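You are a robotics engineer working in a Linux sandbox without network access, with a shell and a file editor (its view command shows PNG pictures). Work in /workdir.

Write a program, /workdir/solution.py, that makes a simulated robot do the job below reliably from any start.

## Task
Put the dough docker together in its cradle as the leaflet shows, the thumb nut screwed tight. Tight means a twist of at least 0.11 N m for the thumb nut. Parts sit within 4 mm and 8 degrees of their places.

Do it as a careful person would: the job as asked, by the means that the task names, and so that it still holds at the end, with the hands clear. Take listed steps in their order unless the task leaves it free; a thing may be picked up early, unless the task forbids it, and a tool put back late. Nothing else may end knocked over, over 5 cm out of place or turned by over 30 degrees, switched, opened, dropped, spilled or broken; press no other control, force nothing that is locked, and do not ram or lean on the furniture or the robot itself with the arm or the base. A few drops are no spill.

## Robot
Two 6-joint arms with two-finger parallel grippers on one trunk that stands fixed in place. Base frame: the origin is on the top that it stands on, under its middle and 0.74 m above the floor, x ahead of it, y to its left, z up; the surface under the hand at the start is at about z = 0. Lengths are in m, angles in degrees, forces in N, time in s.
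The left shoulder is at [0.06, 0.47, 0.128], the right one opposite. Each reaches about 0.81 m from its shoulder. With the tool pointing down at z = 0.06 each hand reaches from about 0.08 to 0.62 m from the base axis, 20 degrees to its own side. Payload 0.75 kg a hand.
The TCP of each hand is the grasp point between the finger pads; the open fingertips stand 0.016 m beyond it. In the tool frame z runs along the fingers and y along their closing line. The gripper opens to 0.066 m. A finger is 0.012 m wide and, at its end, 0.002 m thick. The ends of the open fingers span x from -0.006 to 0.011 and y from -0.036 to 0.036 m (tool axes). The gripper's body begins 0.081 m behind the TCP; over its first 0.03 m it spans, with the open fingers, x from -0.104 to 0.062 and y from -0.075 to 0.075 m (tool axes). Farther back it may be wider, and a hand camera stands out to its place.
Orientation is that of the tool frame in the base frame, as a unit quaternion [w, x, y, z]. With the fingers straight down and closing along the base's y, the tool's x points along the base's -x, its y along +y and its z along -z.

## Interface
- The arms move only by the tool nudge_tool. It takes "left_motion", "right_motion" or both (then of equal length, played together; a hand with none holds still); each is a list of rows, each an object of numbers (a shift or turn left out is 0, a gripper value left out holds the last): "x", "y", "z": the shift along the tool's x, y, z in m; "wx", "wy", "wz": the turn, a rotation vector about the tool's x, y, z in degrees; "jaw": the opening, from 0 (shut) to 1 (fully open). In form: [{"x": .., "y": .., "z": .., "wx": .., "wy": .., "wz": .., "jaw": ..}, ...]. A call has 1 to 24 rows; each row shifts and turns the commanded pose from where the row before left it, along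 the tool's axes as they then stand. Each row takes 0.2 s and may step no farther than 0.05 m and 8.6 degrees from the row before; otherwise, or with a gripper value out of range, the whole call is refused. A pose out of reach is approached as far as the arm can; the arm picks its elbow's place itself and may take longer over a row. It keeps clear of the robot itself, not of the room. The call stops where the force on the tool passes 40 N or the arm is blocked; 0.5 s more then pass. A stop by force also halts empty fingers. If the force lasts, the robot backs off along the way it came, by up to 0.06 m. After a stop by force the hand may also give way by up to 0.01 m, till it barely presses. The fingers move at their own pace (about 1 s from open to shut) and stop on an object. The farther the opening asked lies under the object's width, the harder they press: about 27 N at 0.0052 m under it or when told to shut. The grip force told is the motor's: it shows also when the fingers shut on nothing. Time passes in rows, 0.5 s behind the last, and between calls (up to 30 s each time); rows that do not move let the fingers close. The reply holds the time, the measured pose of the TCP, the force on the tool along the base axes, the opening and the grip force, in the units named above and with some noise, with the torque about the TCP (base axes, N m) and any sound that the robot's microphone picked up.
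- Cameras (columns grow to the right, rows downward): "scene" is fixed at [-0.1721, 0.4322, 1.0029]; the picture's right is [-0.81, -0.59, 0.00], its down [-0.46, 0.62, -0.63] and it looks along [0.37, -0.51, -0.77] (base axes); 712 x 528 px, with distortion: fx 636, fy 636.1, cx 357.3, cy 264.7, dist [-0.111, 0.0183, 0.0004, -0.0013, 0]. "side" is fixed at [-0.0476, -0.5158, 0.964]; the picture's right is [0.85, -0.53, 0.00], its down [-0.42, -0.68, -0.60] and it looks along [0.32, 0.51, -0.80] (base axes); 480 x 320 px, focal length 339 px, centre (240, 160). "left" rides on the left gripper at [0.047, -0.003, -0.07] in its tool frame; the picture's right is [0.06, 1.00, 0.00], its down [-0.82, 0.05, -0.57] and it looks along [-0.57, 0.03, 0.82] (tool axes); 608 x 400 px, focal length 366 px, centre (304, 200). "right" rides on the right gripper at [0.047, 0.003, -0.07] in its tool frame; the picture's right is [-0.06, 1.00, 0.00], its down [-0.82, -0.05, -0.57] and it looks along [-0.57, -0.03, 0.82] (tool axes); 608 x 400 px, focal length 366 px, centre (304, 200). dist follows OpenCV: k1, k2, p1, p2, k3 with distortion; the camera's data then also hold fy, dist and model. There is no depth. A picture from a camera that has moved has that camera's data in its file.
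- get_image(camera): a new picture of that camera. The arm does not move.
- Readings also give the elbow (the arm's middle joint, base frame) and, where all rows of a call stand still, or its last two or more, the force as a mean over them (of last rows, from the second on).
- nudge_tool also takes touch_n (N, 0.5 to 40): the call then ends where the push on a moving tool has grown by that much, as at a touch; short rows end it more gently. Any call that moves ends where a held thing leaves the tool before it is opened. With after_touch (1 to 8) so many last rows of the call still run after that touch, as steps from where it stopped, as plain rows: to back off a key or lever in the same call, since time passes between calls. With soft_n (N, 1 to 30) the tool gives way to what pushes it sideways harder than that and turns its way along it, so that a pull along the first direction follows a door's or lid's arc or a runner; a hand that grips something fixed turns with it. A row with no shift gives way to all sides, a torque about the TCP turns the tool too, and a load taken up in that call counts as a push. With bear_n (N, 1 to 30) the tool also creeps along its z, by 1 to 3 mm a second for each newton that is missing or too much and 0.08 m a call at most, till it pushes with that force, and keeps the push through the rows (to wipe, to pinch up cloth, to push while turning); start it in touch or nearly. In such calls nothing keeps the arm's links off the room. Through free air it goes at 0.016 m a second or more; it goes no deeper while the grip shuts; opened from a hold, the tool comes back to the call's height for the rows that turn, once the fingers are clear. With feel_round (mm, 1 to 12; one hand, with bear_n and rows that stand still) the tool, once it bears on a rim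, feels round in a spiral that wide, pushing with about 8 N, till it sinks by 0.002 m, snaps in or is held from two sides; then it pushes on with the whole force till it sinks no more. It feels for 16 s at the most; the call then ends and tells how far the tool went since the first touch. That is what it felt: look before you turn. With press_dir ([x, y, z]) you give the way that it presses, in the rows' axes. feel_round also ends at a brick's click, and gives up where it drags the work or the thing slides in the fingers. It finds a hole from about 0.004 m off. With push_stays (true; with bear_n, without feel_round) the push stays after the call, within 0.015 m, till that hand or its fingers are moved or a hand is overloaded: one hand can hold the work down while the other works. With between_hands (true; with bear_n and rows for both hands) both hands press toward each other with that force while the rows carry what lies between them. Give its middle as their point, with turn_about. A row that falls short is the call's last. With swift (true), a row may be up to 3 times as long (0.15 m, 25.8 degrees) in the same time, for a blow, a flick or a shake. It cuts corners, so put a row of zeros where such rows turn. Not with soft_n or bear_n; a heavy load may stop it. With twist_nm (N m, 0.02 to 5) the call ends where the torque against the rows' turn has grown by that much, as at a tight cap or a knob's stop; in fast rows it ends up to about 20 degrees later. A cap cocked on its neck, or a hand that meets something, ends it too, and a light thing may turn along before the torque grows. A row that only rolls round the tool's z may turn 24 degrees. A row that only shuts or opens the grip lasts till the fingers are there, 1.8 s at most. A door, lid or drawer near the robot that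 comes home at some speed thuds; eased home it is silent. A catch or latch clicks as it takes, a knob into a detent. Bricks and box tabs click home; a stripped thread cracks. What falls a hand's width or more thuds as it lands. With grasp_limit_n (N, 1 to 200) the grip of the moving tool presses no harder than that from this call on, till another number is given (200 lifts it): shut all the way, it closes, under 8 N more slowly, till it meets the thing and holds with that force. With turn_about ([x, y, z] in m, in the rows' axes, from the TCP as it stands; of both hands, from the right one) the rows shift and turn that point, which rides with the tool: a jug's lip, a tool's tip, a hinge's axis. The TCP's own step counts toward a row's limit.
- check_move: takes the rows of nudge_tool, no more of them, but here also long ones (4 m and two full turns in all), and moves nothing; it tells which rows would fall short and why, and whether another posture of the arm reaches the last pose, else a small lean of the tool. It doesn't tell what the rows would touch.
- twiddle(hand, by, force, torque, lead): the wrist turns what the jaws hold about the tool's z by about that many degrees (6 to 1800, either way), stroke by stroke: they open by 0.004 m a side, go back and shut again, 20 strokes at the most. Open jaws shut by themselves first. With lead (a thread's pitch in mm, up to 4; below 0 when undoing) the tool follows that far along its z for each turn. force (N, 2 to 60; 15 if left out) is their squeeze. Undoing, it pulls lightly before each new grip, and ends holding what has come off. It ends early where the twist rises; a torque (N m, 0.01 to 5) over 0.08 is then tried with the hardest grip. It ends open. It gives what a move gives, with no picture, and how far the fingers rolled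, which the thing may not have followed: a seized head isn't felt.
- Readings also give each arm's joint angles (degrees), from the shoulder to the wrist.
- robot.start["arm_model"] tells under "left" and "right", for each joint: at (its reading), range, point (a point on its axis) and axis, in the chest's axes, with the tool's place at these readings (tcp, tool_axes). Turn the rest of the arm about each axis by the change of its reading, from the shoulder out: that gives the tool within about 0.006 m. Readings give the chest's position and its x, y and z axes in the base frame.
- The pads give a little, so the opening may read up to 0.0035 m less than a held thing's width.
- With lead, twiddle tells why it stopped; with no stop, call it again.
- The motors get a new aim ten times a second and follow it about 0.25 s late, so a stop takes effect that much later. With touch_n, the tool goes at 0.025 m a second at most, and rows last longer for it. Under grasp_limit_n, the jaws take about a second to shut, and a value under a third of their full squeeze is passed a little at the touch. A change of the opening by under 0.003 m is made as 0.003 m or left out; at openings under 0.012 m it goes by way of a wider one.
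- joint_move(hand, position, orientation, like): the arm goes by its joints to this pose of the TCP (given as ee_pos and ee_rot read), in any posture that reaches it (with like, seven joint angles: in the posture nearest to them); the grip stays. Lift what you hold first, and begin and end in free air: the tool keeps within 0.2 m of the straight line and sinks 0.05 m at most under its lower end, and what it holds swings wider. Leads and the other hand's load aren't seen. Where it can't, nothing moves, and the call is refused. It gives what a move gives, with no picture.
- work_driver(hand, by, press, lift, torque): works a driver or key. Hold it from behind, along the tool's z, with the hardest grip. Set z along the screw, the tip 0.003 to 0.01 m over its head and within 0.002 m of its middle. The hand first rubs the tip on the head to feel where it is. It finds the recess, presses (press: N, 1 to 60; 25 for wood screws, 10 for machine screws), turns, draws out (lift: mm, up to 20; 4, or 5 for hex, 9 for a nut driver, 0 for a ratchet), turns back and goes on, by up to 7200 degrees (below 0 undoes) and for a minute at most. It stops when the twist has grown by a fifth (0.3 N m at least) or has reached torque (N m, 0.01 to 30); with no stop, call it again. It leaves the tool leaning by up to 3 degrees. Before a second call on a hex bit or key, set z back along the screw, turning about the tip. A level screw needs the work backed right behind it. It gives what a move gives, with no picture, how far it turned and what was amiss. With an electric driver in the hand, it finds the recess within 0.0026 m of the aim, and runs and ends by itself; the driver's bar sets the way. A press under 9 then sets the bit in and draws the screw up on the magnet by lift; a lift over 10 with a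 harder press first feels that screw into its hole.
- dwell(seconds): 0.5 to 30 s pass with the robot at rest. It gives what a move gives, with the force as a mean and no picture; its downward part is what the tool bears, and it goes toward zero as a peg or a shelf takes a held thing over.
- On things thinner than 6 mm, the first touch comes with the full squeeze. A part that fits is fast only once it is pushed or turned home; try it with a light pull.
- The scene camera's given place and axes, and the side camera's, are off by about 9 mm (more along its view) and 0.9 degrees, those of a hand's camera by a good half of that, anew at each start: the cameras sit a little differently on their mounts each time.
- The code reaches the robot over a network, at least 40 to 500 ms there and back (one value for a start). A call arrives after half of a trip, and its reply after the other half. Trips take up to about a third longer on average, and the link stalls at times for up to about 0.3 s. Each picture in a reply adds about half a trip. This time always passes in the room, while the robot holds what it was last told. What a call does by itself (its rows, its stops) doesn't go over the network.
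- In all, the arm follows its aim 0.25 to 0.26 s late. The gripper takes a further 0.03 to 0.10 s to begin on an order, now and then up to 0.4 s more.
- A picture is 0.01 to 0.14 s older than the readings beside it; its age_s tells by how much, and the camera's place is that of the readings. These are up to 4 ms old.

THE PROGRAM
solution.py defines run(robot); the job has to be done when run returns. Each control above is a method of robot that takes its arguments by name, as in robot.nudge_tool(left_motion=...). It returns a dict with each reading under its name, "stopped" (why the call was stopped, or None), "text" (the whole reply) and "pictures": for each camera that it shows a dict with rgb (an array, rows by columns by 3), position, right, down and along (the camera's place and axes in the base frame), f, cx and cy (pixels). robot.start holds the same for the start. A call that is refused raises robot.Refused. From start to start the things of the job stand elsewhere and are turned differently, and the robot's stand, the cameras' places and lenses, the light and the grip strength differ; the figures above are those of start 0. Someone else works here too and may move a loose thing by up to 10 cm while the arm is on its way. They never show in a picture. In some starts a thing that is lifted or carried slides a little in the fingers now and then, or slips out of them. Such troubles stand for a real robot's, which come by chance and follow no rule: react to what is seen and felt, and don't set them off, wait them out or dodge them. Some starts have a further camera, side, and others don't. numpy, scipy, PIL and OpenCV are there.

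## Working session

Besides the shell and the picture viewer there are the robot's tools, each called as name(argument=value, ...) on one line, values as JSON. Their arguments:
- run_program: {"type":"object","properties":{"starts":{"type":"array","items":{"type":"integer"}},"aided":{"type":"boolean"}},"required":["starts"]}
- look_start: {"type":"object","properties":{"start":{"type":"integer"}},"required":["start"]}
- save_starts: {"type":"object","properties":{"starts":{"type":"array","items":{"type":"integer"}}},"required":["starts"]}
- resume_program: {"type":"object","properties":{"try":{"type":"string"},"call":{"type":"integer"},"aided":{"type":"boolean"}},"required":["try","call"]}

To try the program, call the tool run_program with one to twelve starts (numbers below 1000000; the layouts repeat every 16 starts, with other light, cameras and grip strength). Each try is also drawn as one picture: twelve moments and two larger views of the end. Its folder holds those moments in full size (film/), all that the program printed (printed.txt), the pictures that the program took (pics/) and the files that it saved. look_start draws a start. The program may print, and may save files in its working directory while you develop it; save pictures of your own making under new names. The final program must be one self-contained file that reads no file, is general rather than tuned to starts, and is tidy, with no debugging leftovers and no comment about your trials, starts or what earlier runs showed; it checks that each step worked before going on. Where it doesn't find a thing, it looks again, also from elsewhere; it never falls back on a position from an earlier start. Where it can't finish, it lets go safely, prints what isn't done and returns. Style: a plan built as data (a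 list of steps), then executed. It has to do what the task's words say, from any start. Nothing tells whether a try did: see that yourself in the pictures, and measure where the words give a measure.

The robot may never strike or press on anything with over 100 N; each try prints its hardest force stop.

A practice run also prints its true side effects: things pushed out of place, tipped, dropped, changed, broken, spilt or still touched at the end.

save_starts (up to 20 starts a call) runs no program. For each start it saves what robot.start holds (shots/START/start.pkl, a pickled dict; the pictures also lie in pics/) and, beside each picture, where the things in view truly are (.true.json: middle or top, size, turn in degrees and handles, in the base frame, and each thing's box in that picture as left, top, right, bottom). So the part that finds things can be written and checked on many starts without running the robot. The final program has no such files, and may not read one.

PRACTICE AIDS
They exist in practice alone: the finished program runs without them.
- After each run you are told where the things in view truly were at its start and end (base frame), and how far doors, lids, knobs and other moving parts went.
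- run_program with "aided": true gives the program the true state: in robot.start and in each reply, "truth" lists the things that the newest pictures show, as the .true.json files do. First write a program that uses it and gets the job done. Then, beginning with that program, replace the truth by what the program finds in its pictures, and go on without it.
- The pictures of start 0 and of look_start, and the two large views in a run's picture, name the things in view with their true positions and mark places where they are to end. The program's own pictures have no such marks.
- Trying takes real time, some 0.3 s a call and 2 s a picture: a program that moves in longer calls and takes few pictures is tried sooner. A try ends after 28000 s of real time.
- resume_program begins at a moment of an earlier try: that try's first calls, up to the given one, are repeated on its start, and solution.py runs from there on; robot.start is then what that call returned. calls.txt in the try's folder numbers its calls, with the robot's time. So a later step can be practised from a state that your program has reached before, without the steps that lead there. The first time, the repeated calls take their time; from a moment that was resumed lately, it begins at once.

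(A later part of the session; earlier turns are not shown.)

View /workdir/v/m.png

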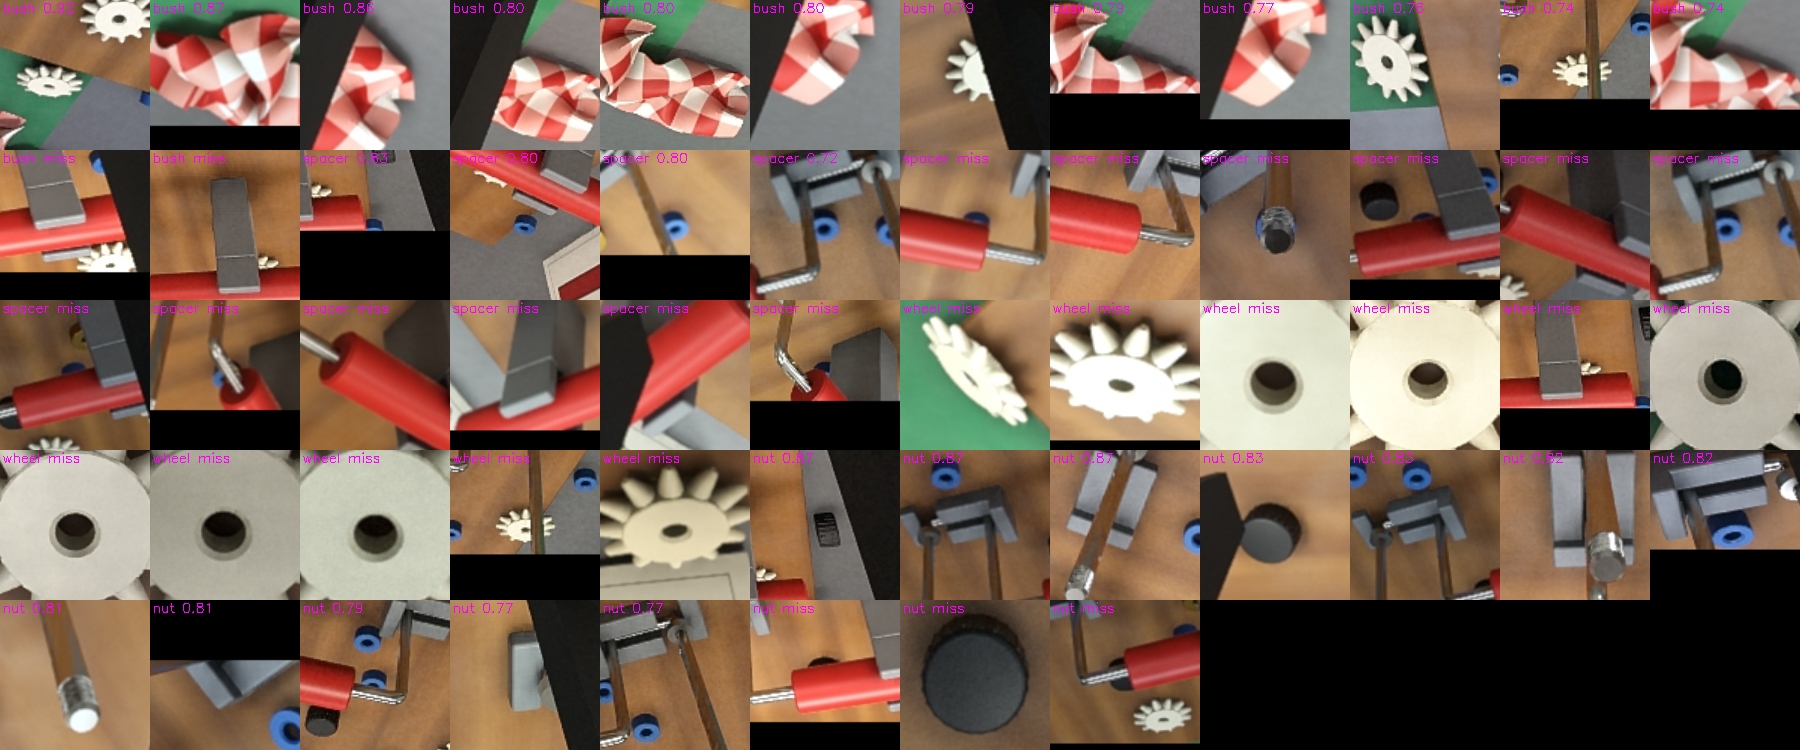

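```bash
cd /workdir && ls -la . src runs && cat src/a_head.py
```

```text
.:
total 1320
drwxr-xr-x  9 agent agent   4096 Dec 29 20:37 .
drwxr-xr-x 22 root  root    4096 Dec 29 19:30 ..
drwxr-xr-x  2 agent agent   4096 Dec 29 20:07 __pycache__
-rw-r--r--  1 agent agent   3952 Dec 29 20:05 arm.py
-rw-r--r--  1 agent agent   2444 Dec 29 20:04 cal.pkl
-rw-r--r--  1 agent agent    725 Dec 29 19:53 data.py
-rw-r--r--  1 agent agent 933252 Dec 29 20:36 det.pkl
-rw-r--r--  1 agent agent   2527 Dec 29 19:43 dev.py
-rw-r--r--  1 agent agent   3193 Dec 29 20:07 exp.py
-rw-r--r--  1 agent agent   1317 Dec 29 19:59 kin.py
-rw-r--r--  1 agent agent   1027 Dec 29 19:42 mont.py
-rw-r--r--  1 agent agent    729 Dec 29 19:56 mounts.pkl
-rw-r--r--  1 agent agent 247528 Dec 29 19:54 obs.pkl
-rw-r--r--  1 agent agent   1024 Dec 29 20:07 off.py
drwxr-xr-x  2 agent agent   4096 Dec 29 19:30 pics
drwxr-xr-x 16 agent agent   4096 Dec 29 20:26 runs
drwxr-xr-x 18 agent agent   4096 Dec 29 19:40 shots
-rw-r--r--  1 agent agent   1971 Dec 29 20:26 solution.py
drwxr-xr-x  2 agent agent   4096 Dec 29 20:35 src
drwxr-xr-x  3 agent agent   4096 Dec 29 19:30 start0
-rw-r--r--  1 agent agent   1317 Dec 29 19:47 t1.py
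-rw-r--r--  1 agent agent   1823 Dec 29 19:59 t10.py
-rw-r--r--  1 agent agent   1808 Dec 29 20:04 t11.py
-rw-r--r--  1 agent agent    810 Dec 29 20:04 t12.py
-rw-r--r--  1 agent agent    847 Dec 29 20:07 t13.py
-rw-r--r--  1 agent agent   1408 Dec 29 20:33 t14.py
-rw-r--r--  1 agent agent    868 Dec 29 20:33 t15.py
-rw-r--r--  1 agent agent   1352 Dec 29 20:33 t16.py
-rw-r--r--  1 agent agent   1936 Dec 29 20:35 t17.py
-rw-r--r--  1 agent agent   1225 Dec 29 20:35 t18.py
-rw-r--r--  1 agent agent   1798 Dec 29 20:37 t19.py
-rw-r--r--  1 agent agent   1001 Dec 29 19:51 t2.py
-rw-r--r--  1 agent agent   1844 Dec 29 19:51 t3.py
-rw-r--r--  1 agent agent    704 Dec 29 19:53 t4.py
-rw-r--r--  1 agent agent   1115 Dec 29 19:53 t5.py
-rw-r--r--  1 agent agent   1823 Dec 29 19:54 t6.py
-rw-r--r--  1 agent agent   1754 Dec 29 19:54 t7.py
-rw-r--r--  1 agent agent    490 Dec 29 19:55 t8.py
-rw-r--r--  1 agent agent   2992 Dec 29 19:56 t9.py
drwxr-xr-x  2 agent agent   4096 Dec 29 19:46 v
-rw-r--r--  1 agent agent   8339 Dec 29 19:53 vis.py

runs:
total 64
drwxr-xr-x 16 agent agent 4096 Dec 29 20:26 .
drwxr-xr-x  9 agent agent 4096 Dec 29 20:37 ..
drwxr-xr-x  4 agent agent 4096 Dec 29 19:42 002_start0
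drwxr-xr-x  4 agent agent 4096 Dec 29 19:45 003_start0
drwxr-xr-x  4 agent agent 4096 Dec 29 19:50 004_start1
drwxr-xr-x  4 agent agent 4096 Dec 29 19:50 004_start11
drwxr-xr-x  4 agent agent 4096 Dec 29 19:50 004_start13
drwxr-xr-x  4 agent agent 4096 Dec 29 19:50 004_start3
drwxr-xr-x  4 agent agent 4096 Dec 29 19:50 004_start4
drwxr-xr-x  4 agent agent 4096 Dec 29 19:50 004_start7
drwxr-xr-x  4 agent agent 4096 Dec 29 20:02 005_start1
drwxr-xr-x  4 agent agent 4096 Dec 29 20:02 005_start4
drwxr-xr-x  4 agent agent 4096 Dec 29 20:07 006_start1
drwxr-xr-x  4 agent agent 4096 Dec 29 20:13 007_start1
drwxr-xr-x  4 agent agent 4096 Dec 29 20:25 008_start1
drwxr-xr-x  4 agent agent 4096 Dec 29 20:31 009_start1

src:
total 32
drwxr-xr-x 2 agent agent  4096 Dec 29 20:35 .
drwxr-xr-x 9 agent agent  4096 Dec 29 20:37 ..
-rw-r--r-- 1 agent agent  4576 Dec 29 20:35 a_head.py
-rw-r--r-- 1 agent agent 13987 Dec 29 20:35 b_vision.py
"""Assemble the dough docker: thread the parts on its axle in the leaflet's order, then screw the nut tight.

The arms calibrate themselves on the loose parts, look closely before every grasp, and
measure the held part and the axle's tip in the same pictures before every threading.
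"""
from dataclasses import dataclass, field

import cv2
import numpy as np
from scipy import ndimage
from scipy.spatial.transform import Rotation

# Parts, as (radius, half height).
SHAPES = {'bush': (0.012, 0.005), 'spacer': (0.010, 0.005), 'wheel': (0.028, 0.005), 'nut': (0.014, 0.0085)}
HUB, MOUTH, BORE = 0.018, 0.0054, 0.0042
STACK = ['bush'] + ['wheel', 'spacer'] * 5 + ['wheel', 'bush']

# The work: heights over the table, and places along the frame from the axle toward the handle.
BOARD_TOP, COLLAR_TOP, HANDLE_HEIGHT, TIP_HEIGHT = 0.014, 0.033, 0.096, 0.176
HANDLE_MIDDLE, BOARD_MIDDLE, LEAFLET_FOOT = 0.140, 0.0695, 0.270
BOARD_HALF = np.array([0.145, 0.280])
AXLE_RADIUS, THREAD_LENGTH, THREAD_PITCH = 0.004, 0.012, 0.00125

# The robot.
UPPER_ARM, ELBOW_BEND, FOREARM, HAND = 0.30585, np.arctan2(0.05955, 0.3), 0.3, 0.1998
REACH = 0.595
JOINT_LOW = np.radians([-150, -98, 20, -100, 12, -165])
JOINT_HIGH = np.radians([150, 66, 172, 100, 122, 165])
FRICTION = np.radians([0.26, 0.48, 0.48, 0.1, 0.12, 0.25])
OPENING, FINGERTIP, PAD_X = 0.066, 0.016, 0.0036

X, Y, UP = np.eye(3)
FLANGE = np.column_stack([-UP, Y, X])
DOWN = np.diag([-1.0, 1.0, -1.0])


class Trouble(Exception):
    """A step did not work."""


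# ---------------------------------------------------------------- geometry

def norm(v):
    return np.linalg.norm(v, axis=-1)


def unit(v):
    return v / np.maximum(norm(v), 1e-12)[..., None]


def rot(vector):
    return Rotation.from_rotvec(vector).as_matrix()


def rotvec(matrix):
    return Rotation.from_matrix(matrix).as_rotvec()


def turn(axis, angle):
    """Rotations about axis 0, 1 or 2, one for each angle."""
    angle = np.asarray(angle, float)
    i, j = (axis + 1) % 3, (axis + 2) % 3
    matrix = np.zeros(angle.shape + (3, 3))
    matrix[..., axis, axis] = 1
    matrix[..., i, i] = matrix[..., j, j] = np.cos(angle)
    matrix[..., j, i], matrix[..., i, j] = np.sin(angle), -np.sin(angle)
    return matrix


def pointing(yaw, lean=0.0):
    """Tool axes with the fingers down, leaning toward the heading yaw (degrees)."""
    return turn(2, np.radians(yaw)) @ turn(1, -np.radians(lean)) @ DOWN


def upright(normal):
    """Some axes whose z is the normal."""
    first = X if abs(normal[0]) < 0.9 else Y
    first = unit(first - normal * (first @ normal))
    return np.column_stack([first, np.cross(normal, first), normal])


def degrees_between(a, b):
    return np.degrees(np.arccos(np.clip((a * b).sum(-1), -1, 1)))


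def spokes(count, phase=0.0):
    angle = np.arange(count) * 2 * np.pi / count + phase
    return np.column_stack([np.cos(angle), np.sin(angle), np.zeros(count)])


def links(q):
    """Elbow, wrist and TCP (from the shoulder) and the tool's axes at these joint angles."""
    waist = turn(2, q[..., 0])
    elbow = (waist @ turn(1, q[..., 1] + ELBOW_BEND))[..., 2] * UPPER_ARM
    forearm = waist @ turn(1, q[..., 1] + q[..., 2] - np.pi / 2)
    wrist = elbow + forearm[..., 0] * FOREARM
    axes = forearm @ turn(0, q[..., 3]) @ turn(1, q[..., 4]) @ turn(0, q[..., 5]) @ FLANGE
    return elbow, wrist, wrist + axes[..., 2] * HAND, axes


def joint_angles(tcp, axes):
    """The inverse of links. Out of reach, the elbow comes out straight."""
    wrist = tcp - axes[..., 2] * HAND
    far = norm(wrist)
    waist = np.arctan2(wrist[..., 1], wrist[..., 0])
    raised = np.arccos(np.clip((UPPER_ARM ** 2 + far ** 2 - FOREARM ** 2) / (2 * UPPER_ARM * far), -1, 1))
    shoulder = np.arctan2(norm(wrist[..., :2]), wrist[..., 2]) - raised - ELBOW_BEND
    elbow = np.arccos(np.clip((far ** 2 - UPPER_ARM ** 2 - FOREARM ** 2) / (2 * UPPER_ARM * FOREARM), -1, 1))
    elbow = elbow + ELBOW_BEND
    rest = np.swapaxes(turn(2, waist) @ turn(1, shoulder + elbow - np.pi / 2), -1, -2) @ axes @ FLANGE.T
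    return np.stack([waist, shoulder, elbow, np.arctan2(rest[..., 1, 0], -rest[..., 2, 0]),
                     np.arccos(np.clip(rest[..., 0, 0], -1, 1)), np.arctan2(rest[..., 0, 1], rest[..., 0, 2])], -1)


def sag(q):
    """How far gravity pulls each joint past its command."""
    elbow, wrist, tcp, _ = links(q)
    upper, fore, hand = np.array([elbow, wrist - elbow, tcp - wrist]) @ turn(2, q[0])[:, 0]
    return np.radians([0, 2.9 * upper + 1.9 * fore + 0.5 * hand, 2.1 * fore + 1.5 * hand, 0, 2 * hand, 0])
```

```bash
cd /workdir && cat src/b_vision.py
```

```text
# ---------------------------------------------------------------- pictures

class View:
    """A picture and the camera that took it."""

    def __init__(self, picture):
        self.soft = cv2.GaussianBlur(np.asarray(picture['rgb'], np.float32), (0, 0), 0.7)
        self.free = np.ones(self.soft.shape[:2], bool)
        self.eye = np.array(picture['position'], float)
        self.axes = rot(rotvec(np.column_stack([picture['right'], picture['down'], picture['along']])))
        self.lens = np.array([[picture['f'], 0, picture['cx'] - 0.5],
                              [0, picture.get('fy', picture['f']), picture['cy'] - 0.5], [0, 0, 1]])
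        self.distortion = np.array(picture.get('dist', np.zeros(5)), float)
        self.cast = np.zeros(2)
        self.q = None

    def project(self, points):
        local = (points - self.eye) @ self.axes
        depth = np.maximum(local[..., 2], 1e-3)
        x, y = local[..., 0] / depth, local[..., 1] / depth
        if self.distortion.any():
            k1, k2, p1, p2, k3 = self.distortion
            r = np.minimum(x * x + y * y, 1.5)
            gain = 1 + r * (k1 + r * (k2 + r * k3))
            x, y = x * gain + 2 * p1 * x * y + p2 * (r + 2 * x * x), y * gain + p1 * (r + 2 * y * y) + 2 * p2 * x * y
        return np.stack([x * self.lens[0, 0], y * self.lens[1, 1]], -1) + self.lens[:2, 2]

    def rays(self, pixels):
        pixels = np.asarray(pixels, float)
        flat = cv2.undistortPoints(pixels.reshape(-1, 1, 2), self.lens, self.distortion).reshape(pixels.shape)
        return unit(np.concatenate([flat, np.ones(pixels.shape[:-1] + (1,))], -1) @ self.axes.T)

    def on_plane(self, pixels, height):
        rays = self.rays(pixels)
        return self.eye + rays * (height - self.eye[2]) / np.minimum(rays[..., 2:], -1e-3)

    def scale(self, point):
        """Pixels per metre at a point."""
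        return self.lens[0, 0] / max((point - self.eye) @ self.axes[:, 2], 1e-3)

    def sees(self, pixels):
        height, width = self.free.shape
        u, v = np.round(pixels[..., 0]).astype(int), np.round(pixels[..., 1]).astype(int)
        inside = (u > 1) & (u < width - 2) & (v > 1) & (v < height - 2)
        return inside & self.free[v.clip(0, height - 1), u.clip(0, width - 1)]

    def sample(self, pixels):
        grid = pixels.reshape(pixels.shape[0], -1, 2).astype(np.float32)
        colours = cv2.remap(self.soft, grid, None, cv2.INTER_LINEAR, borderMode=cv2.BORDER_REPLICATE)
        return colours.reshape(pixels.shape[:-1] + (3,))

    def tones(self, colours):
        """Log ratios of red and of blue to green, less the camera's cast, and the green itself."""
        logs = np.log(colours + 6)
        return logs[..., 0] - logs[..., 1] - self.cast[0], logs[..., 2] - logs[..., 1] - self.cast[1], colours[..., 1]

    def wood_cast(self):
        """How far the board's wood is off its true tone, if enough of it shows."""
        red, blue, green = self.tones(self.soft[::5, ::5])
        wood = (red > 0.12) & (red < 0.55) & (blue < -0.15) & (blue > -0.8) & (green > 45) & self.free[::5, ::5]
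        if wood.mean() < 0.05:
            return None
        return np.clip(self.cast + [np.median(red[wood]) - 0.28, np.median(blue[wood]) + 0.35], -0.08, 0.08)

    def masks(self, kind, colours):
        """Where colours could be those of a kind of part, from the loosest reading to the strictest."""
        red, blue, green = self.tones(colours)
        usual = np.median(self.soft[::5, ::5, 1][self.free[::5, ::5]])
        if kind == 'spacer':
            return [(blue - red > step) & (blue > 0.12) & (green > 15) for step in (0.3, 0.48)]
        if kind == 'bush':
            glare = (colours[..., 0] > 240) & (red < 0.12) & (blue < 0.0)
            yellow = [(-blue - 1.3 * red > step) & (red > -0.05) & (green > 25) for step in (0.12, 0.2, 0.3)]
            return [mask | glare for mask in yellow]
        if kind == 'wheel':
            cream = (red > -0.1) & (red < 0.16) & (blue > -0.32) & (blue < 0.1)
            return [cream & (green > min(step * usual, 235)) for step in (0.8, 1.15, 1.4, 1.7)]
        return [(abs(red) < 0.3) & (abs(blue) < 0.35) & (green < step * usual) for step in (0.95, 0.7, 0.45)]

    def edges(self, points, tangents, reach):
        """Search across each outline point for an edge: its pixel, normal, offset, contrast, visibility."""
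        pixels = self.project(points)
        along = unit(self.project(points + unit(tangents) * 2e-4) - pixels)
        normals = np.column_stack([-along[:, 1], along[:, 0]])
        steps = np.arange(-np.ceil(2 * reach) - 3, np.ceil(2 * reach) + 4) * 0.5
        line = pixels[:, None] + normals[:, None] * steps[None, :, None]
        profile = sum(self.sample(line + along[:, None] * k) for k in (-1, 0, 1)) / 3
        slope = norm(profile[:, 2:] - profile[:, :-2])
        contrast = (slope / (profile[:, 1:-1].mean(2) + 30))[:, 1:-1]
        contrast *= (slope[:, 1:-1] >= slope[:, 2:]) & (slope[:, 1:-1] >= slope[:, :-2])
        steps = steps[2:-2]
        best = (np.minimum(contrast, 0.25 + 0.1 * contrast) * np.exp(-0.5 * (steps / reach) ** 2)).argmax(1)
        rows = np.arange(len(pixels))
        before, peak, after = (slope[rows, best + k] for k in range(3))
        offsets = steps[best] + 0.25 * np.clip((before - after) / np.minimum(before - 2 * peak + after, -1e-6), -1, 1)
        seen = self.sees(pixels)
        return pixels, normals, offsets, contrast[rows, best] * seen, seen


@dataclass(eq=False)
class Part:
    """A part's pose, how well its outline matched the pictures, and the sightings of it."""
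    kind: str
    centre: np.ndarray
    axes: np.ndarray
    quality: float = 0.0
    shown: float = 0.0
    sightings: list = field(default_factory=list)

    @property
    def normal(self):
        return self.axes[:, 2]

    @property
    def flat(self):
        return abs(self.normal[2]) > np.cos(np.radians(5))

    def moved(self, place, axes):
        """The same part, carried from the given frame's axes into the base frame."""
        return Part(self.kind, place + axes @ self.centre, axes @ self.axes, self.quality, self.shown)

    def seen_from(self, place, axes):
        return self.moved(-place @ axes, axes.T)


def ring(radius, height, count, phase=0.0):
    out = spokes(count, phase)
    return out * radius + UP * height, np.cross(UP, out)


def flanks(radius, heights, eye):
    """The two silhouette lines of an upright cylinder."""
    angles = np.arctan2(eye[1], eye[0]) + np.arccos(min(radius / norm(eye[:2]), 1)) * np.array([1, -1])
    points = np.array([[radius * np.cos(a), radius * np.sin(a), z] for a in angles for z in heights])
    return points, np.tile(UP, (len(points), 1))


def outline(kind, eye, detail):
    """Points, tangents and weights of the edges that show from the eye, in the thing's own axes."""
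    pieces = []

    def add(edge, weight=1.0, keep=slice(None)):
        pieces.append((edge[0][keep], edge[1][keep], np.full(len(edge[0][keep]), weight)))

    def facing(edge):
        return (unit(eye - edge[0]) * unit(edge[0] * [1, 1, 0])).sum(1)

    side = np.sign(eye[2])
    if kind == 'tip':
        add(ring(0.0029, 0, 16))
        shoulder, foot = ring(AXLE_RADIUS, -0.0012, 24), ring(AXLE_RADIUS, -THREAD_LENGTH, 24)
        add(shoulder, keep=facing(shoulder) < 0.05)
        add(foot, 0.5, facing(foot) > 0.1)
        add(flanks(AXLE_RADIUS, np.linspace(-0.011, -0.002, 8), eye))
    elif kind == 'wheel':
        out = spokes(12)
        across = unit(np.cross(out, eye - out * 0.027))
        for way in (across, -across):
            for share in (0.35, 0.85):
                add((out * (0.0195 + 0.0075 * share) + way * (0.0036 - 0.0019 * share), out * 0.0075 - way * 0.0019))
        sight = unit(eye - out * 0.027)
        aslant = (out * sight).sum(1, keepdims=True)
        add((out * 0.027 + unit(out - sight * aslant) * 0.001 + unit(out * aslant - sight) * aslant * 0.0007, across))
        add(ring(HUB - 0.0002, side * 0.0048, 12, np.pi / 12), 0.5)
    else:
        radius, half = SHAPES[kind]
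        bevel = 0.0006 if kind == 'nut' else 0.0002
        add(ring(radius - bevel, side * (half - bevel), 36))
        foot = ring(radius - bevel, -side * (half - bevel), 36)
        add(foot, 1.0 if kind == 'nut' else 0.5, facing(foot) > 0.2)
        if norm(eye[:2]) > 0.4 * abs(eye[2]):
            add(flanks(radius, np.array([-0.6, -0.2, 0.2, 0.6]) * half, eye))
    if detail and kind in STACK and abs(eye[2]) > 0.3 * norm(eye):
        add(ring(MOUTH, side * 0.005, 24))
    return [np.concatenate(column) for column in zip(*pieces)]


def fit(views, guess, height=None, steady=None, reaches=(4, 3, 2, 1.5, 1, 1)):
    """Draw a pose onto the edges in the views; height (value, spread) and steady (rad) hold it back."""
    centre, axes = guess.centre, guess.axes
    for reach in reaches:
        rows, targets = [np.diag([100.0, 100, 100, 2, 2, 2])], [np.zeros(6)]
        matched = shown = total = 0.0
        for view in views:
            scale = view.scale(centre)
            points, tangents, weights = outline(guess.kind, (view.eye - centre) @ axes, reach <= 2 and scale > 1500)
            points = points @ axes.T
            span = reach * max(1, scale / 2500)
            pixels, normals, offsets, contrast, seen = view.edges(centre + points, tangents @ axes.T, span)
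            shifts = view.project(centre + points[:, None] + np.eye(3) * 1e-4) - pixels[:, None]
            slopes = (shifts * normals[:, None]).sum(2) * 1e4
            trust = weights * np.sqrt(np.clip(contrast / 0.1, 0, 1) / (1 + (2 * offsets / span) ** 2))
            rows.append(np.hstack([slopes, np.cross(points, slopes)]) * trust[:, None])
            targets.append(offsets * trust)
            matched += weights @ (np.clip(contrast / 0.06, 0, 1) * np.exp(-0.5 * (offsets / (0.8 * span)) ** 2))
            shown, total = shown + weights @ seen, total + weights.sum()
        if height:
            rows.append([[0, 0, 1 / height[1], 0, 0, 0]])
            targets.append([(height[0] - centre[2]) / height[1]])
        if steady:
            rows.append(np.hstack([np.zeros((2, 3)), axes[:, :2].T]) / steady)
            targets.append(axes[:, :2].T @ np.cross(axes[:, 2], guess.normal) / steady)
        step = np.linalg.lstsq(np.vstack(rows), np.concatenate(targets), rcond=None)[0]
        centre, axes = centre + step[:3], rot(step[3:]) @ axes
    return Part(guess.kind, centre, axes, matched / max(shown, 0.6 * total), shown / total)


def face_colours(view, part, radii):
    """The colours on rings of the face that the view looks at."""
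    side = np.sign((view.eye - part.centre) @ part.normal)
    points = np.vstack([ring(radius, side * SHAPES[part.kind][1], 16)[0] for radius in radii])
    pixels = view.project(part.centre + points @ part.axes.T)
    return view.sample(pixels)[view.sees(pixels)]


def colour_match(view, part):
    """The share of a part's face that has the colour of its kind."""
    colours = face_colours(view, part, (0.0068, 0.0085))
    return view.masks(part.kind, colours)[0].mean() if len(colours) > 5 else 0.0


def blobs(view, kind):
    """Pixels at the middles of patches that have a part's colour and size."""
    radius, found = SHAPES[kind][0], []
    for mask in view.masks(kind, view.soft)[::-1]:
        labels, _ = ndimage.label(mask & view.free)
        for index, box in enumerate(ndimage.find_objects(labels), 1):
            patch = labels[box] == index
            if patch.sum() < 15:
                continue
            corner = np.array([box[1].start, box[0].start])
            hull = cv2.convexHull(np.argwhere(patch)[:, ::-1] + corner)
            moments = cv2.moments(hull)
            if moments['m00'] < 8:
                continue
            pixel = np.array([moments['m10'], moments['m01']]) / moments['m00']
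            middle, rays = view.rays(pixel), view.rays(hull[:, 0])
            place = view.on_plane(pixel, 0.018)
            rim = (rays / (rays @ middle)[:, None]) @ upright(middle)[:, :2] * norm(place - view.eye) / radius
            wide, narrow = cv2.minEnclosingCircle(rim.astype(np.float32))[1], min(cv2.minAreaRect(rim.astype(np.float32))[1])
            if not (0.65 < wide < 1.45 and narrow > 0.55):
                continue
            if kind == 'wheel':
                depth = ndimage.distance_transform_edt(np.pad(ndimage.binary_fill_holes(patch), 1))
                pixel = np.argwhere(depth > 0.85 * depth.max()).mean(0)[::-1] - 1 + corner
            if all(norm(pixel - other) > 0.25 * radius * view.scale(place) for other in found):
                found.append(pixel)
    return found


def locate(views, kind, pixel, floor):
    """The pose of a part that shows at a pixel of the first view: lying flat, leaning or on its side."""
    radius, half = SHAPES[kind]

    def attempts(lean, headings, reaches):
        height = floor + radius * np.sin(lean) + half * np.cos(lean)
        for heading in headings:
            axes = upright(UP * np.cos(lean) + heading * np.sin(lean))
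            centre = views[0].on_plane(pixel, height + (half if kind == 'wheel' else 0)) - UP * half * (kind == 'wheel')
            for spin in ((0, 10, 20) if kind == 'wheel' else (0,)):
                guess = Part(kind, centre, axes @ turn(2, np.radians(spin)))
                yield fit(views, guess, (height, 0.008), 0.2 if lean else 0.04, reaches)

    best = max(attempts(0.0, [X], (5, 3, 2, 1.5, 1, 1)), key=lambda part: part.quality)
    if best.quality < 0.78:
        leans = {'wheel': (22,), 'nut': (35, 90)}.get(kind, (30, 55, 90))
        rough = [part for lean in leans for part in attempts(np.radians(lean), spokes(8), (5, 3, 1.5))]
        for part in sorted(rough, key=lambda part: -part.quality)[:3]:
            part = fit(views, part, (part.centre[2], 0.008), reaches=(3, 2, 1.5, 1, 1))
            if part.quality > best.quality + 0.06 * best.flat:
                best = part
    return best
```

```bash
cd /workdir && cat arm.py && cat kin.py && cat exp.py
```

```text
import numpy as np
from scipy.spatial.transform import Rotation
from kin import *
from vis import *
MOUNT={'right':(np.array([0.0472,0.0029,-0.0707]),Rotation.from_matrix(np.array([[-0.0597,0.9982,0],[-0.8164,-0.0487,-0.5755],[-0.5744,-0.0344,0.8179]]).T).as_matrix()),
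 'left':(np.array([0.0472,-0.0029,-0.0707]),Rotation.from_matrix(np.array([[0.0597,0.9982,0],[-0.8164,0.0487,-0.5755],[-0.5744,0.0344,0.8179]]).T).as_matrix())}
BAND=np.radians([0.26,0.48,0.48,0.1,0.12,0.25])
DOWN=np.diag([-1.,1,-1])
def rotvec(R): return Rotation.from_matrix(R).as_rotvec()
def ori(yaw=0,pitch=0): return turn(2,np.radians(yaw))@turn(1,-np.radians(pitch))@DOWN
def sag(q):
    elbow,wrist,tcp,_=links(q); out=turn(2,q[0])[:,0]
    a,b,c=elbow@out,(wrist-elbow)@out,(tcp-wrist)@out
    return np.radians([0,2.9*a+1.9*b+0.5*c,2.1*b+1.5*c,0,2*c,0])
class Arm:
    def __init__(s,robot,side,log):
        s.robot,s.side,s.log=robot,side,log; s.error=np.zeros(15); s.bias=np.zeros(6); s.shoulder=SHOULDER[side]
        s.note(robot.start); s.lost()
    def lost(s): s.aim=links(s.q-sag(s.q))[2:]; s.synced=False
    def note(s,r):
        w,x,y,z=r[s.side+'_ee_rot']
        s.q=angles(np.array(r[s.side+'_ee_pos'])-s.shoulder,Rotation.from_quat([x,y,z,w]).as_matrix())[0]
        s.width=r[s.side+'_grip_width']; s.force=np.array(r[s.side+'_wrist_force']); s.reply=r
    def call(s,name,**k):
        r=getattr(s.robot,name)(**k); s.log.append((name,k,r)); s.note(r); return r
    def pose(s,q=None):
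        _,_,p,R=links((s.q if q is None else q)+s.error[:6]); return p+s.shoulder+s.error[6:9],R
    def solve(s,p,R):
        q,d=angles(p-s.shoulder-s.error[6:9],R); return q-s.error[:6]
    def jump(s,p,R):
        q=s.solve(np.array(p,float),R); _,_,p,R=links(q-sag(q)); x,y,z,w=Rotation.from_matrix(R).as_quat().tolist()
        s.call('joint_move',hand=s.side,position=(p+s.shoulder).tolist(),orientation=[w,x,y,z]); s.aim=(p,R); s.synced=True
    def play(s,aims,still=0,**options):
        rows=[]
        for q in aims:
            _,_,p,R=links(q); p0,R0=s.aim; w=np.degrees(rotvec(R0.T@R))
            n=int(max(np.linalg.norm(p-p0)/0.049,np.linalg.norm(w)/8.5))+1
            for i in range(n):
                d=(p-p0)/n@(R0@rot(np.radians(w)*i/n)); rows.append(dict(zip(('x','y','z','wx','wy','wz'),[*d.tolist(),*(w/n).tolist()])))
            s.aim=(p,R)
        rows+=[{'x':0.}]*still
        for i in range(0,len(rows),24):
            r=s.call('nudge_tool',**{s.side+'_motion':rows[i:i+24]},**options)
            if r['stopped']: s.lost(); return False
        return True
    def line(s,p,R=None,step=0.03,learn=False,still=0,**options):
        p0,R0=s.pose(); R=R0 if R is None else R; p=np.array(p,float); w=rotvec(R0.T@R)
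        n=int(max(np.linalg.norm(p-p0)/step,np.linalg.norm(w)/np.radians(7.5)))+1
        last=s.q; aims=[]
        for f in np.arange(1,n+1)/n:
            q=s.solve(p0+f*(p-p0),R0@rot(w*f)); push=np.clip((q-last)/np.radians(0.1),-1,1)
            aims.append(q-sag(q)-s.bias+BAND*push*(abs(push)>0.6)); last=q
        ok=s.play(aims,still,**options)
        if learn and ok: s.bias=np.clip(s.bias+0.4*(s.q-q)*(abs(push)>0.6),-0.012,0.012)
        return ok
    def settle(s,p,R,tol=0.001,ztol=0.0015,tries=8):
        for i in range(tries):
            e=s.pose()[0]-p
            if np.hypot(*e[:2])<tol and abs(e[2])<ztol: break
            s.line(p,R,learn=True)
        return i,np.round((s.pose()[0]-p)*1e3,1)
    def jaw(s,width,**k): return s.call('nudge_tool',**{s.side+'_motion':[{'jaw':float(np.clip(width/0.066,0,1))}]},**k)
    def look(s):
        r=s.robot.get_image(camera=s.side); s.log.append(('get_image',{},r)); pic=r['pictures'][s.side]; v=View(pic)
        e,A=MOUNT[s.side]; R=v.axes@A.T; v.q=angles(v.eye-R@e-s.shoulder,R)[0]; s.place(v); v.truth=r.get('truth'); return v
    def place(s,v):
        p,R=s.pose(v.q); e,A=MOUNT[s.side]; v.eye=p+R@(e+s.error[9:12]); v.axes=R@A@rot(s.error[12:15])
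import numpy as np
from scipy.spatial.transform import Rotation
UPPER,BEND,FORE,HAND=0.30585,np.arctan2(0.05955,0.3),0.3,0.1998
FLANGE=np.array([[0,0,1],[0,1,0],[-1,0,0.]])
SHOULDER={'left':np.array([0.06,0.47,0.128]),'right':np.array([0.06,-0.47,0.128])}
SIGN={'left':np.array([-1,1,1,-1,1,-1]),'right':np.ones(6)}
def turn(axis,a):
    a=np.asarray(a,float); R=np.zeros(a.shape+(3,3)); i,j=(axis+1)%3,(axis+2)%3
    R[...,axis,axis]=1; R[...,i,i]=R[...,j,j]=np.cos(a); R[...,j,i]=np.sin(a); R[...,i,j]=-np.sin(a)
    return R
def links(q):
    q=np.asarray(q); W=turn(2,q[...,0]); elbow=(W@turn(1,q[...,1]+BEND))[...,2]*UPPER
    F=W@turn(1,q[...,1]+q[...,2]-np.pi/2); wrist=elbow+F[...,0]*FORE
    R=F@turn(0,q[...,3])@turn(1,q[...,4])@turn(0,q[...,5])@FLANGE
    return elbow,wrist,wrist+R[...,2]*HAND,R
def angles(p,R):
    w=p-R[...,2]*HAND; r=np.hypot(w[...,0],w[...,1]); d=np.hypot(r,w[...,2])
    q0=np.arctan2(w[...,1],w[...,0])
    q1=np.arctan2(r,w[...,2])-np.arccos(np.clip((UPPER**2+d*d-FORE**2)/(2*UPPER*d),-1,1))-BEND
    q2=np.arccos(np.clip((d*d-UPPER**2-FORE**2)/(2*UPPER*FORE),-1,1))+BEND
    M=np.swapaxes(turn(2,q0)@turn(1,q1+q2-np.pi/2),-1,-2)@R@FLANGE.T
    return np.stack([q0,q1,q2,np.arctan2(M[...,1,0],-M[...,2,0]),np.arccos(M[...,0,0].clip(-1,1)),np.arctan2(M[...,0,1],M[...,0,2])],-1),d
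from arm import *
import pickle
np.set_printoptions(precision=4,suppress=True,linewidth=170)
KIND={'pin wheel':'wheel','wheel spacer':'spacer','end bush':'bush','thumb nut':'nut'}
class Exp:
    def __init__(s,robot,start):
        s.log=[('start',{},robot.start)]; s.arms={h:Arm(robot,h,s.log) for h in('left','right')}; s.f=open('log.txt','w'); s.robot=robot
        CAL=pickle.load(open('/workdir/cal.pkl','rb'))[0]
        for h,a in s.arms.items():
            x=CAL['runs/004_start%d'%start,h]; a.error=np.r_[np.radians(x[:6]),x[6:12]*1e-3,np.radians(x[12:])]
        T=robot.start['truth']; fr=[t for t in T if t['name']=='docker frame'][0]['centre']; s.tip=np.array([fr[0]-0.0955,fr[1],0.176])
    def p(s,*a): print(len(s.log)-1,*a,file=s.f,flush=True)
    def save(s): pickle.dump(s.log,open('log.pkl','wb'))
    def state(s,a,tag=''): s.p(tag,'p',a.pose()[0],'tilt',np.round(np.degrees(a.pose()[1][:2,2]),1),'w',a.width,a.reply[a.side+'_gripper_force'],'F',a.force,a.reply['stopped'] or '')
    def az(s,a,p): return np.degrees(np.arctan2(*(np.array(p)-a.shoulder)[1::-1]))
    def grab(s,a,kind,xy,onpin=False,clear=0.0015,px=0.003):
        c=np.array([*xy,0.019]); R=ori(s.az(a,c))
        p=a.pose()[0]; a.line([p[0],p[1],0.22]) if p[2]<0.21 else None
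        up=np.array([*c[:2],0.22])
        while np.linalg.norm(up+[0,0,.2]-a.shoulder)>0.595: up[:2]+=(a.shoulder-up)[:2]*.02
        a.line(up,R); a.line(c+[0,0,0.07],R,still=1)
        for i in range(2):
            v=a.look(); B=[b for b in blobs(v,[kind])]; b=min(B,key=lambda b:np.linalg.norm(b[1][:2]-c[:2]))
            c,Q,q,seen=fit_flat(v,kind,b[1],0.005); s.p(kind,'fit',c,q,seen)
            yaw=s.az(a,c)
            if kind=='wheel':
                ph=np.degrees(np.arctan2(Q[1,0],Q[0,0]))+(0 if onpin else 15); yaw=yaw+(ph-yaw+15)%30-15
            R=ori(yaw); g=c-R[:,0]*px; g[2]=c[2]-SHAPES[kind][1]+0.016+clear
            if i==0: a.line(g+[0,0,0.03],R,still=1)
        a.line(g+[0,0,0.014],R,0.01); s.p('settle',a.settle(g+[0,0,0.014],R))
        a.line(g,R,0.007); s.state(a,'down'); s.p('settle',a.settle(g,R,0.0015,0.001))
        a.jaw(0); s.state(a,'shut'); p,Rm=a.pose(); hand=(c-p)@Rm; s.p('expected in hand',hand)
        a.line(g+[0,0,0.03],R,0.015,still=1); s.state(a,'lifted'); v=a.look(); p,Rm=a.pose(v.q)
        c2,Q2,q,seen=fit([v],kind,p+Rm@hand,Q); hand=(c2-p)@Rm; s.p('seen in hand',hand,Q2[:,2]@Rm,q)
        return hand,Rm.T@Q2
    def thread(s,a,kind,hand,off=(0,0),low=0.10,obs=None):
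        p,R=a.pose(); up=np.array([*p[:2],0.215])
        while np.linalg.norm(up+[0,0,.2]-a.shoulder)>0.595: up[:2]+=(a.shoulder-up)[:2]*.02
        a.line(up,R); R=ori(s.az(a,s.tip)); base=s.tip+[*off,SHAPES[kind][1]]-R@hand
        a.line(base+[0,0,0.02]-R[:,0]*0.03,R,still=1); a.look()
        a.line(base+[0,0,0.012],R,0.01,still=1); a.look()
        a.line(base+[0,0,0.004],R,0.01); s.p('hover',a.settle(base+[0,0,0.004],R,0.0007)); s.state(a,'hover'); a.look()
        if obs: obs.look()
        for dz in(-0.002,-0.008,-0.014):
            a.line(base+[0,0,dz],R,0.003); s.p(dz,np.round((a.pose()[0]-base)*1e3,1),a.force)
        a.look()
        if obs: obs.look()
        return base,R
```

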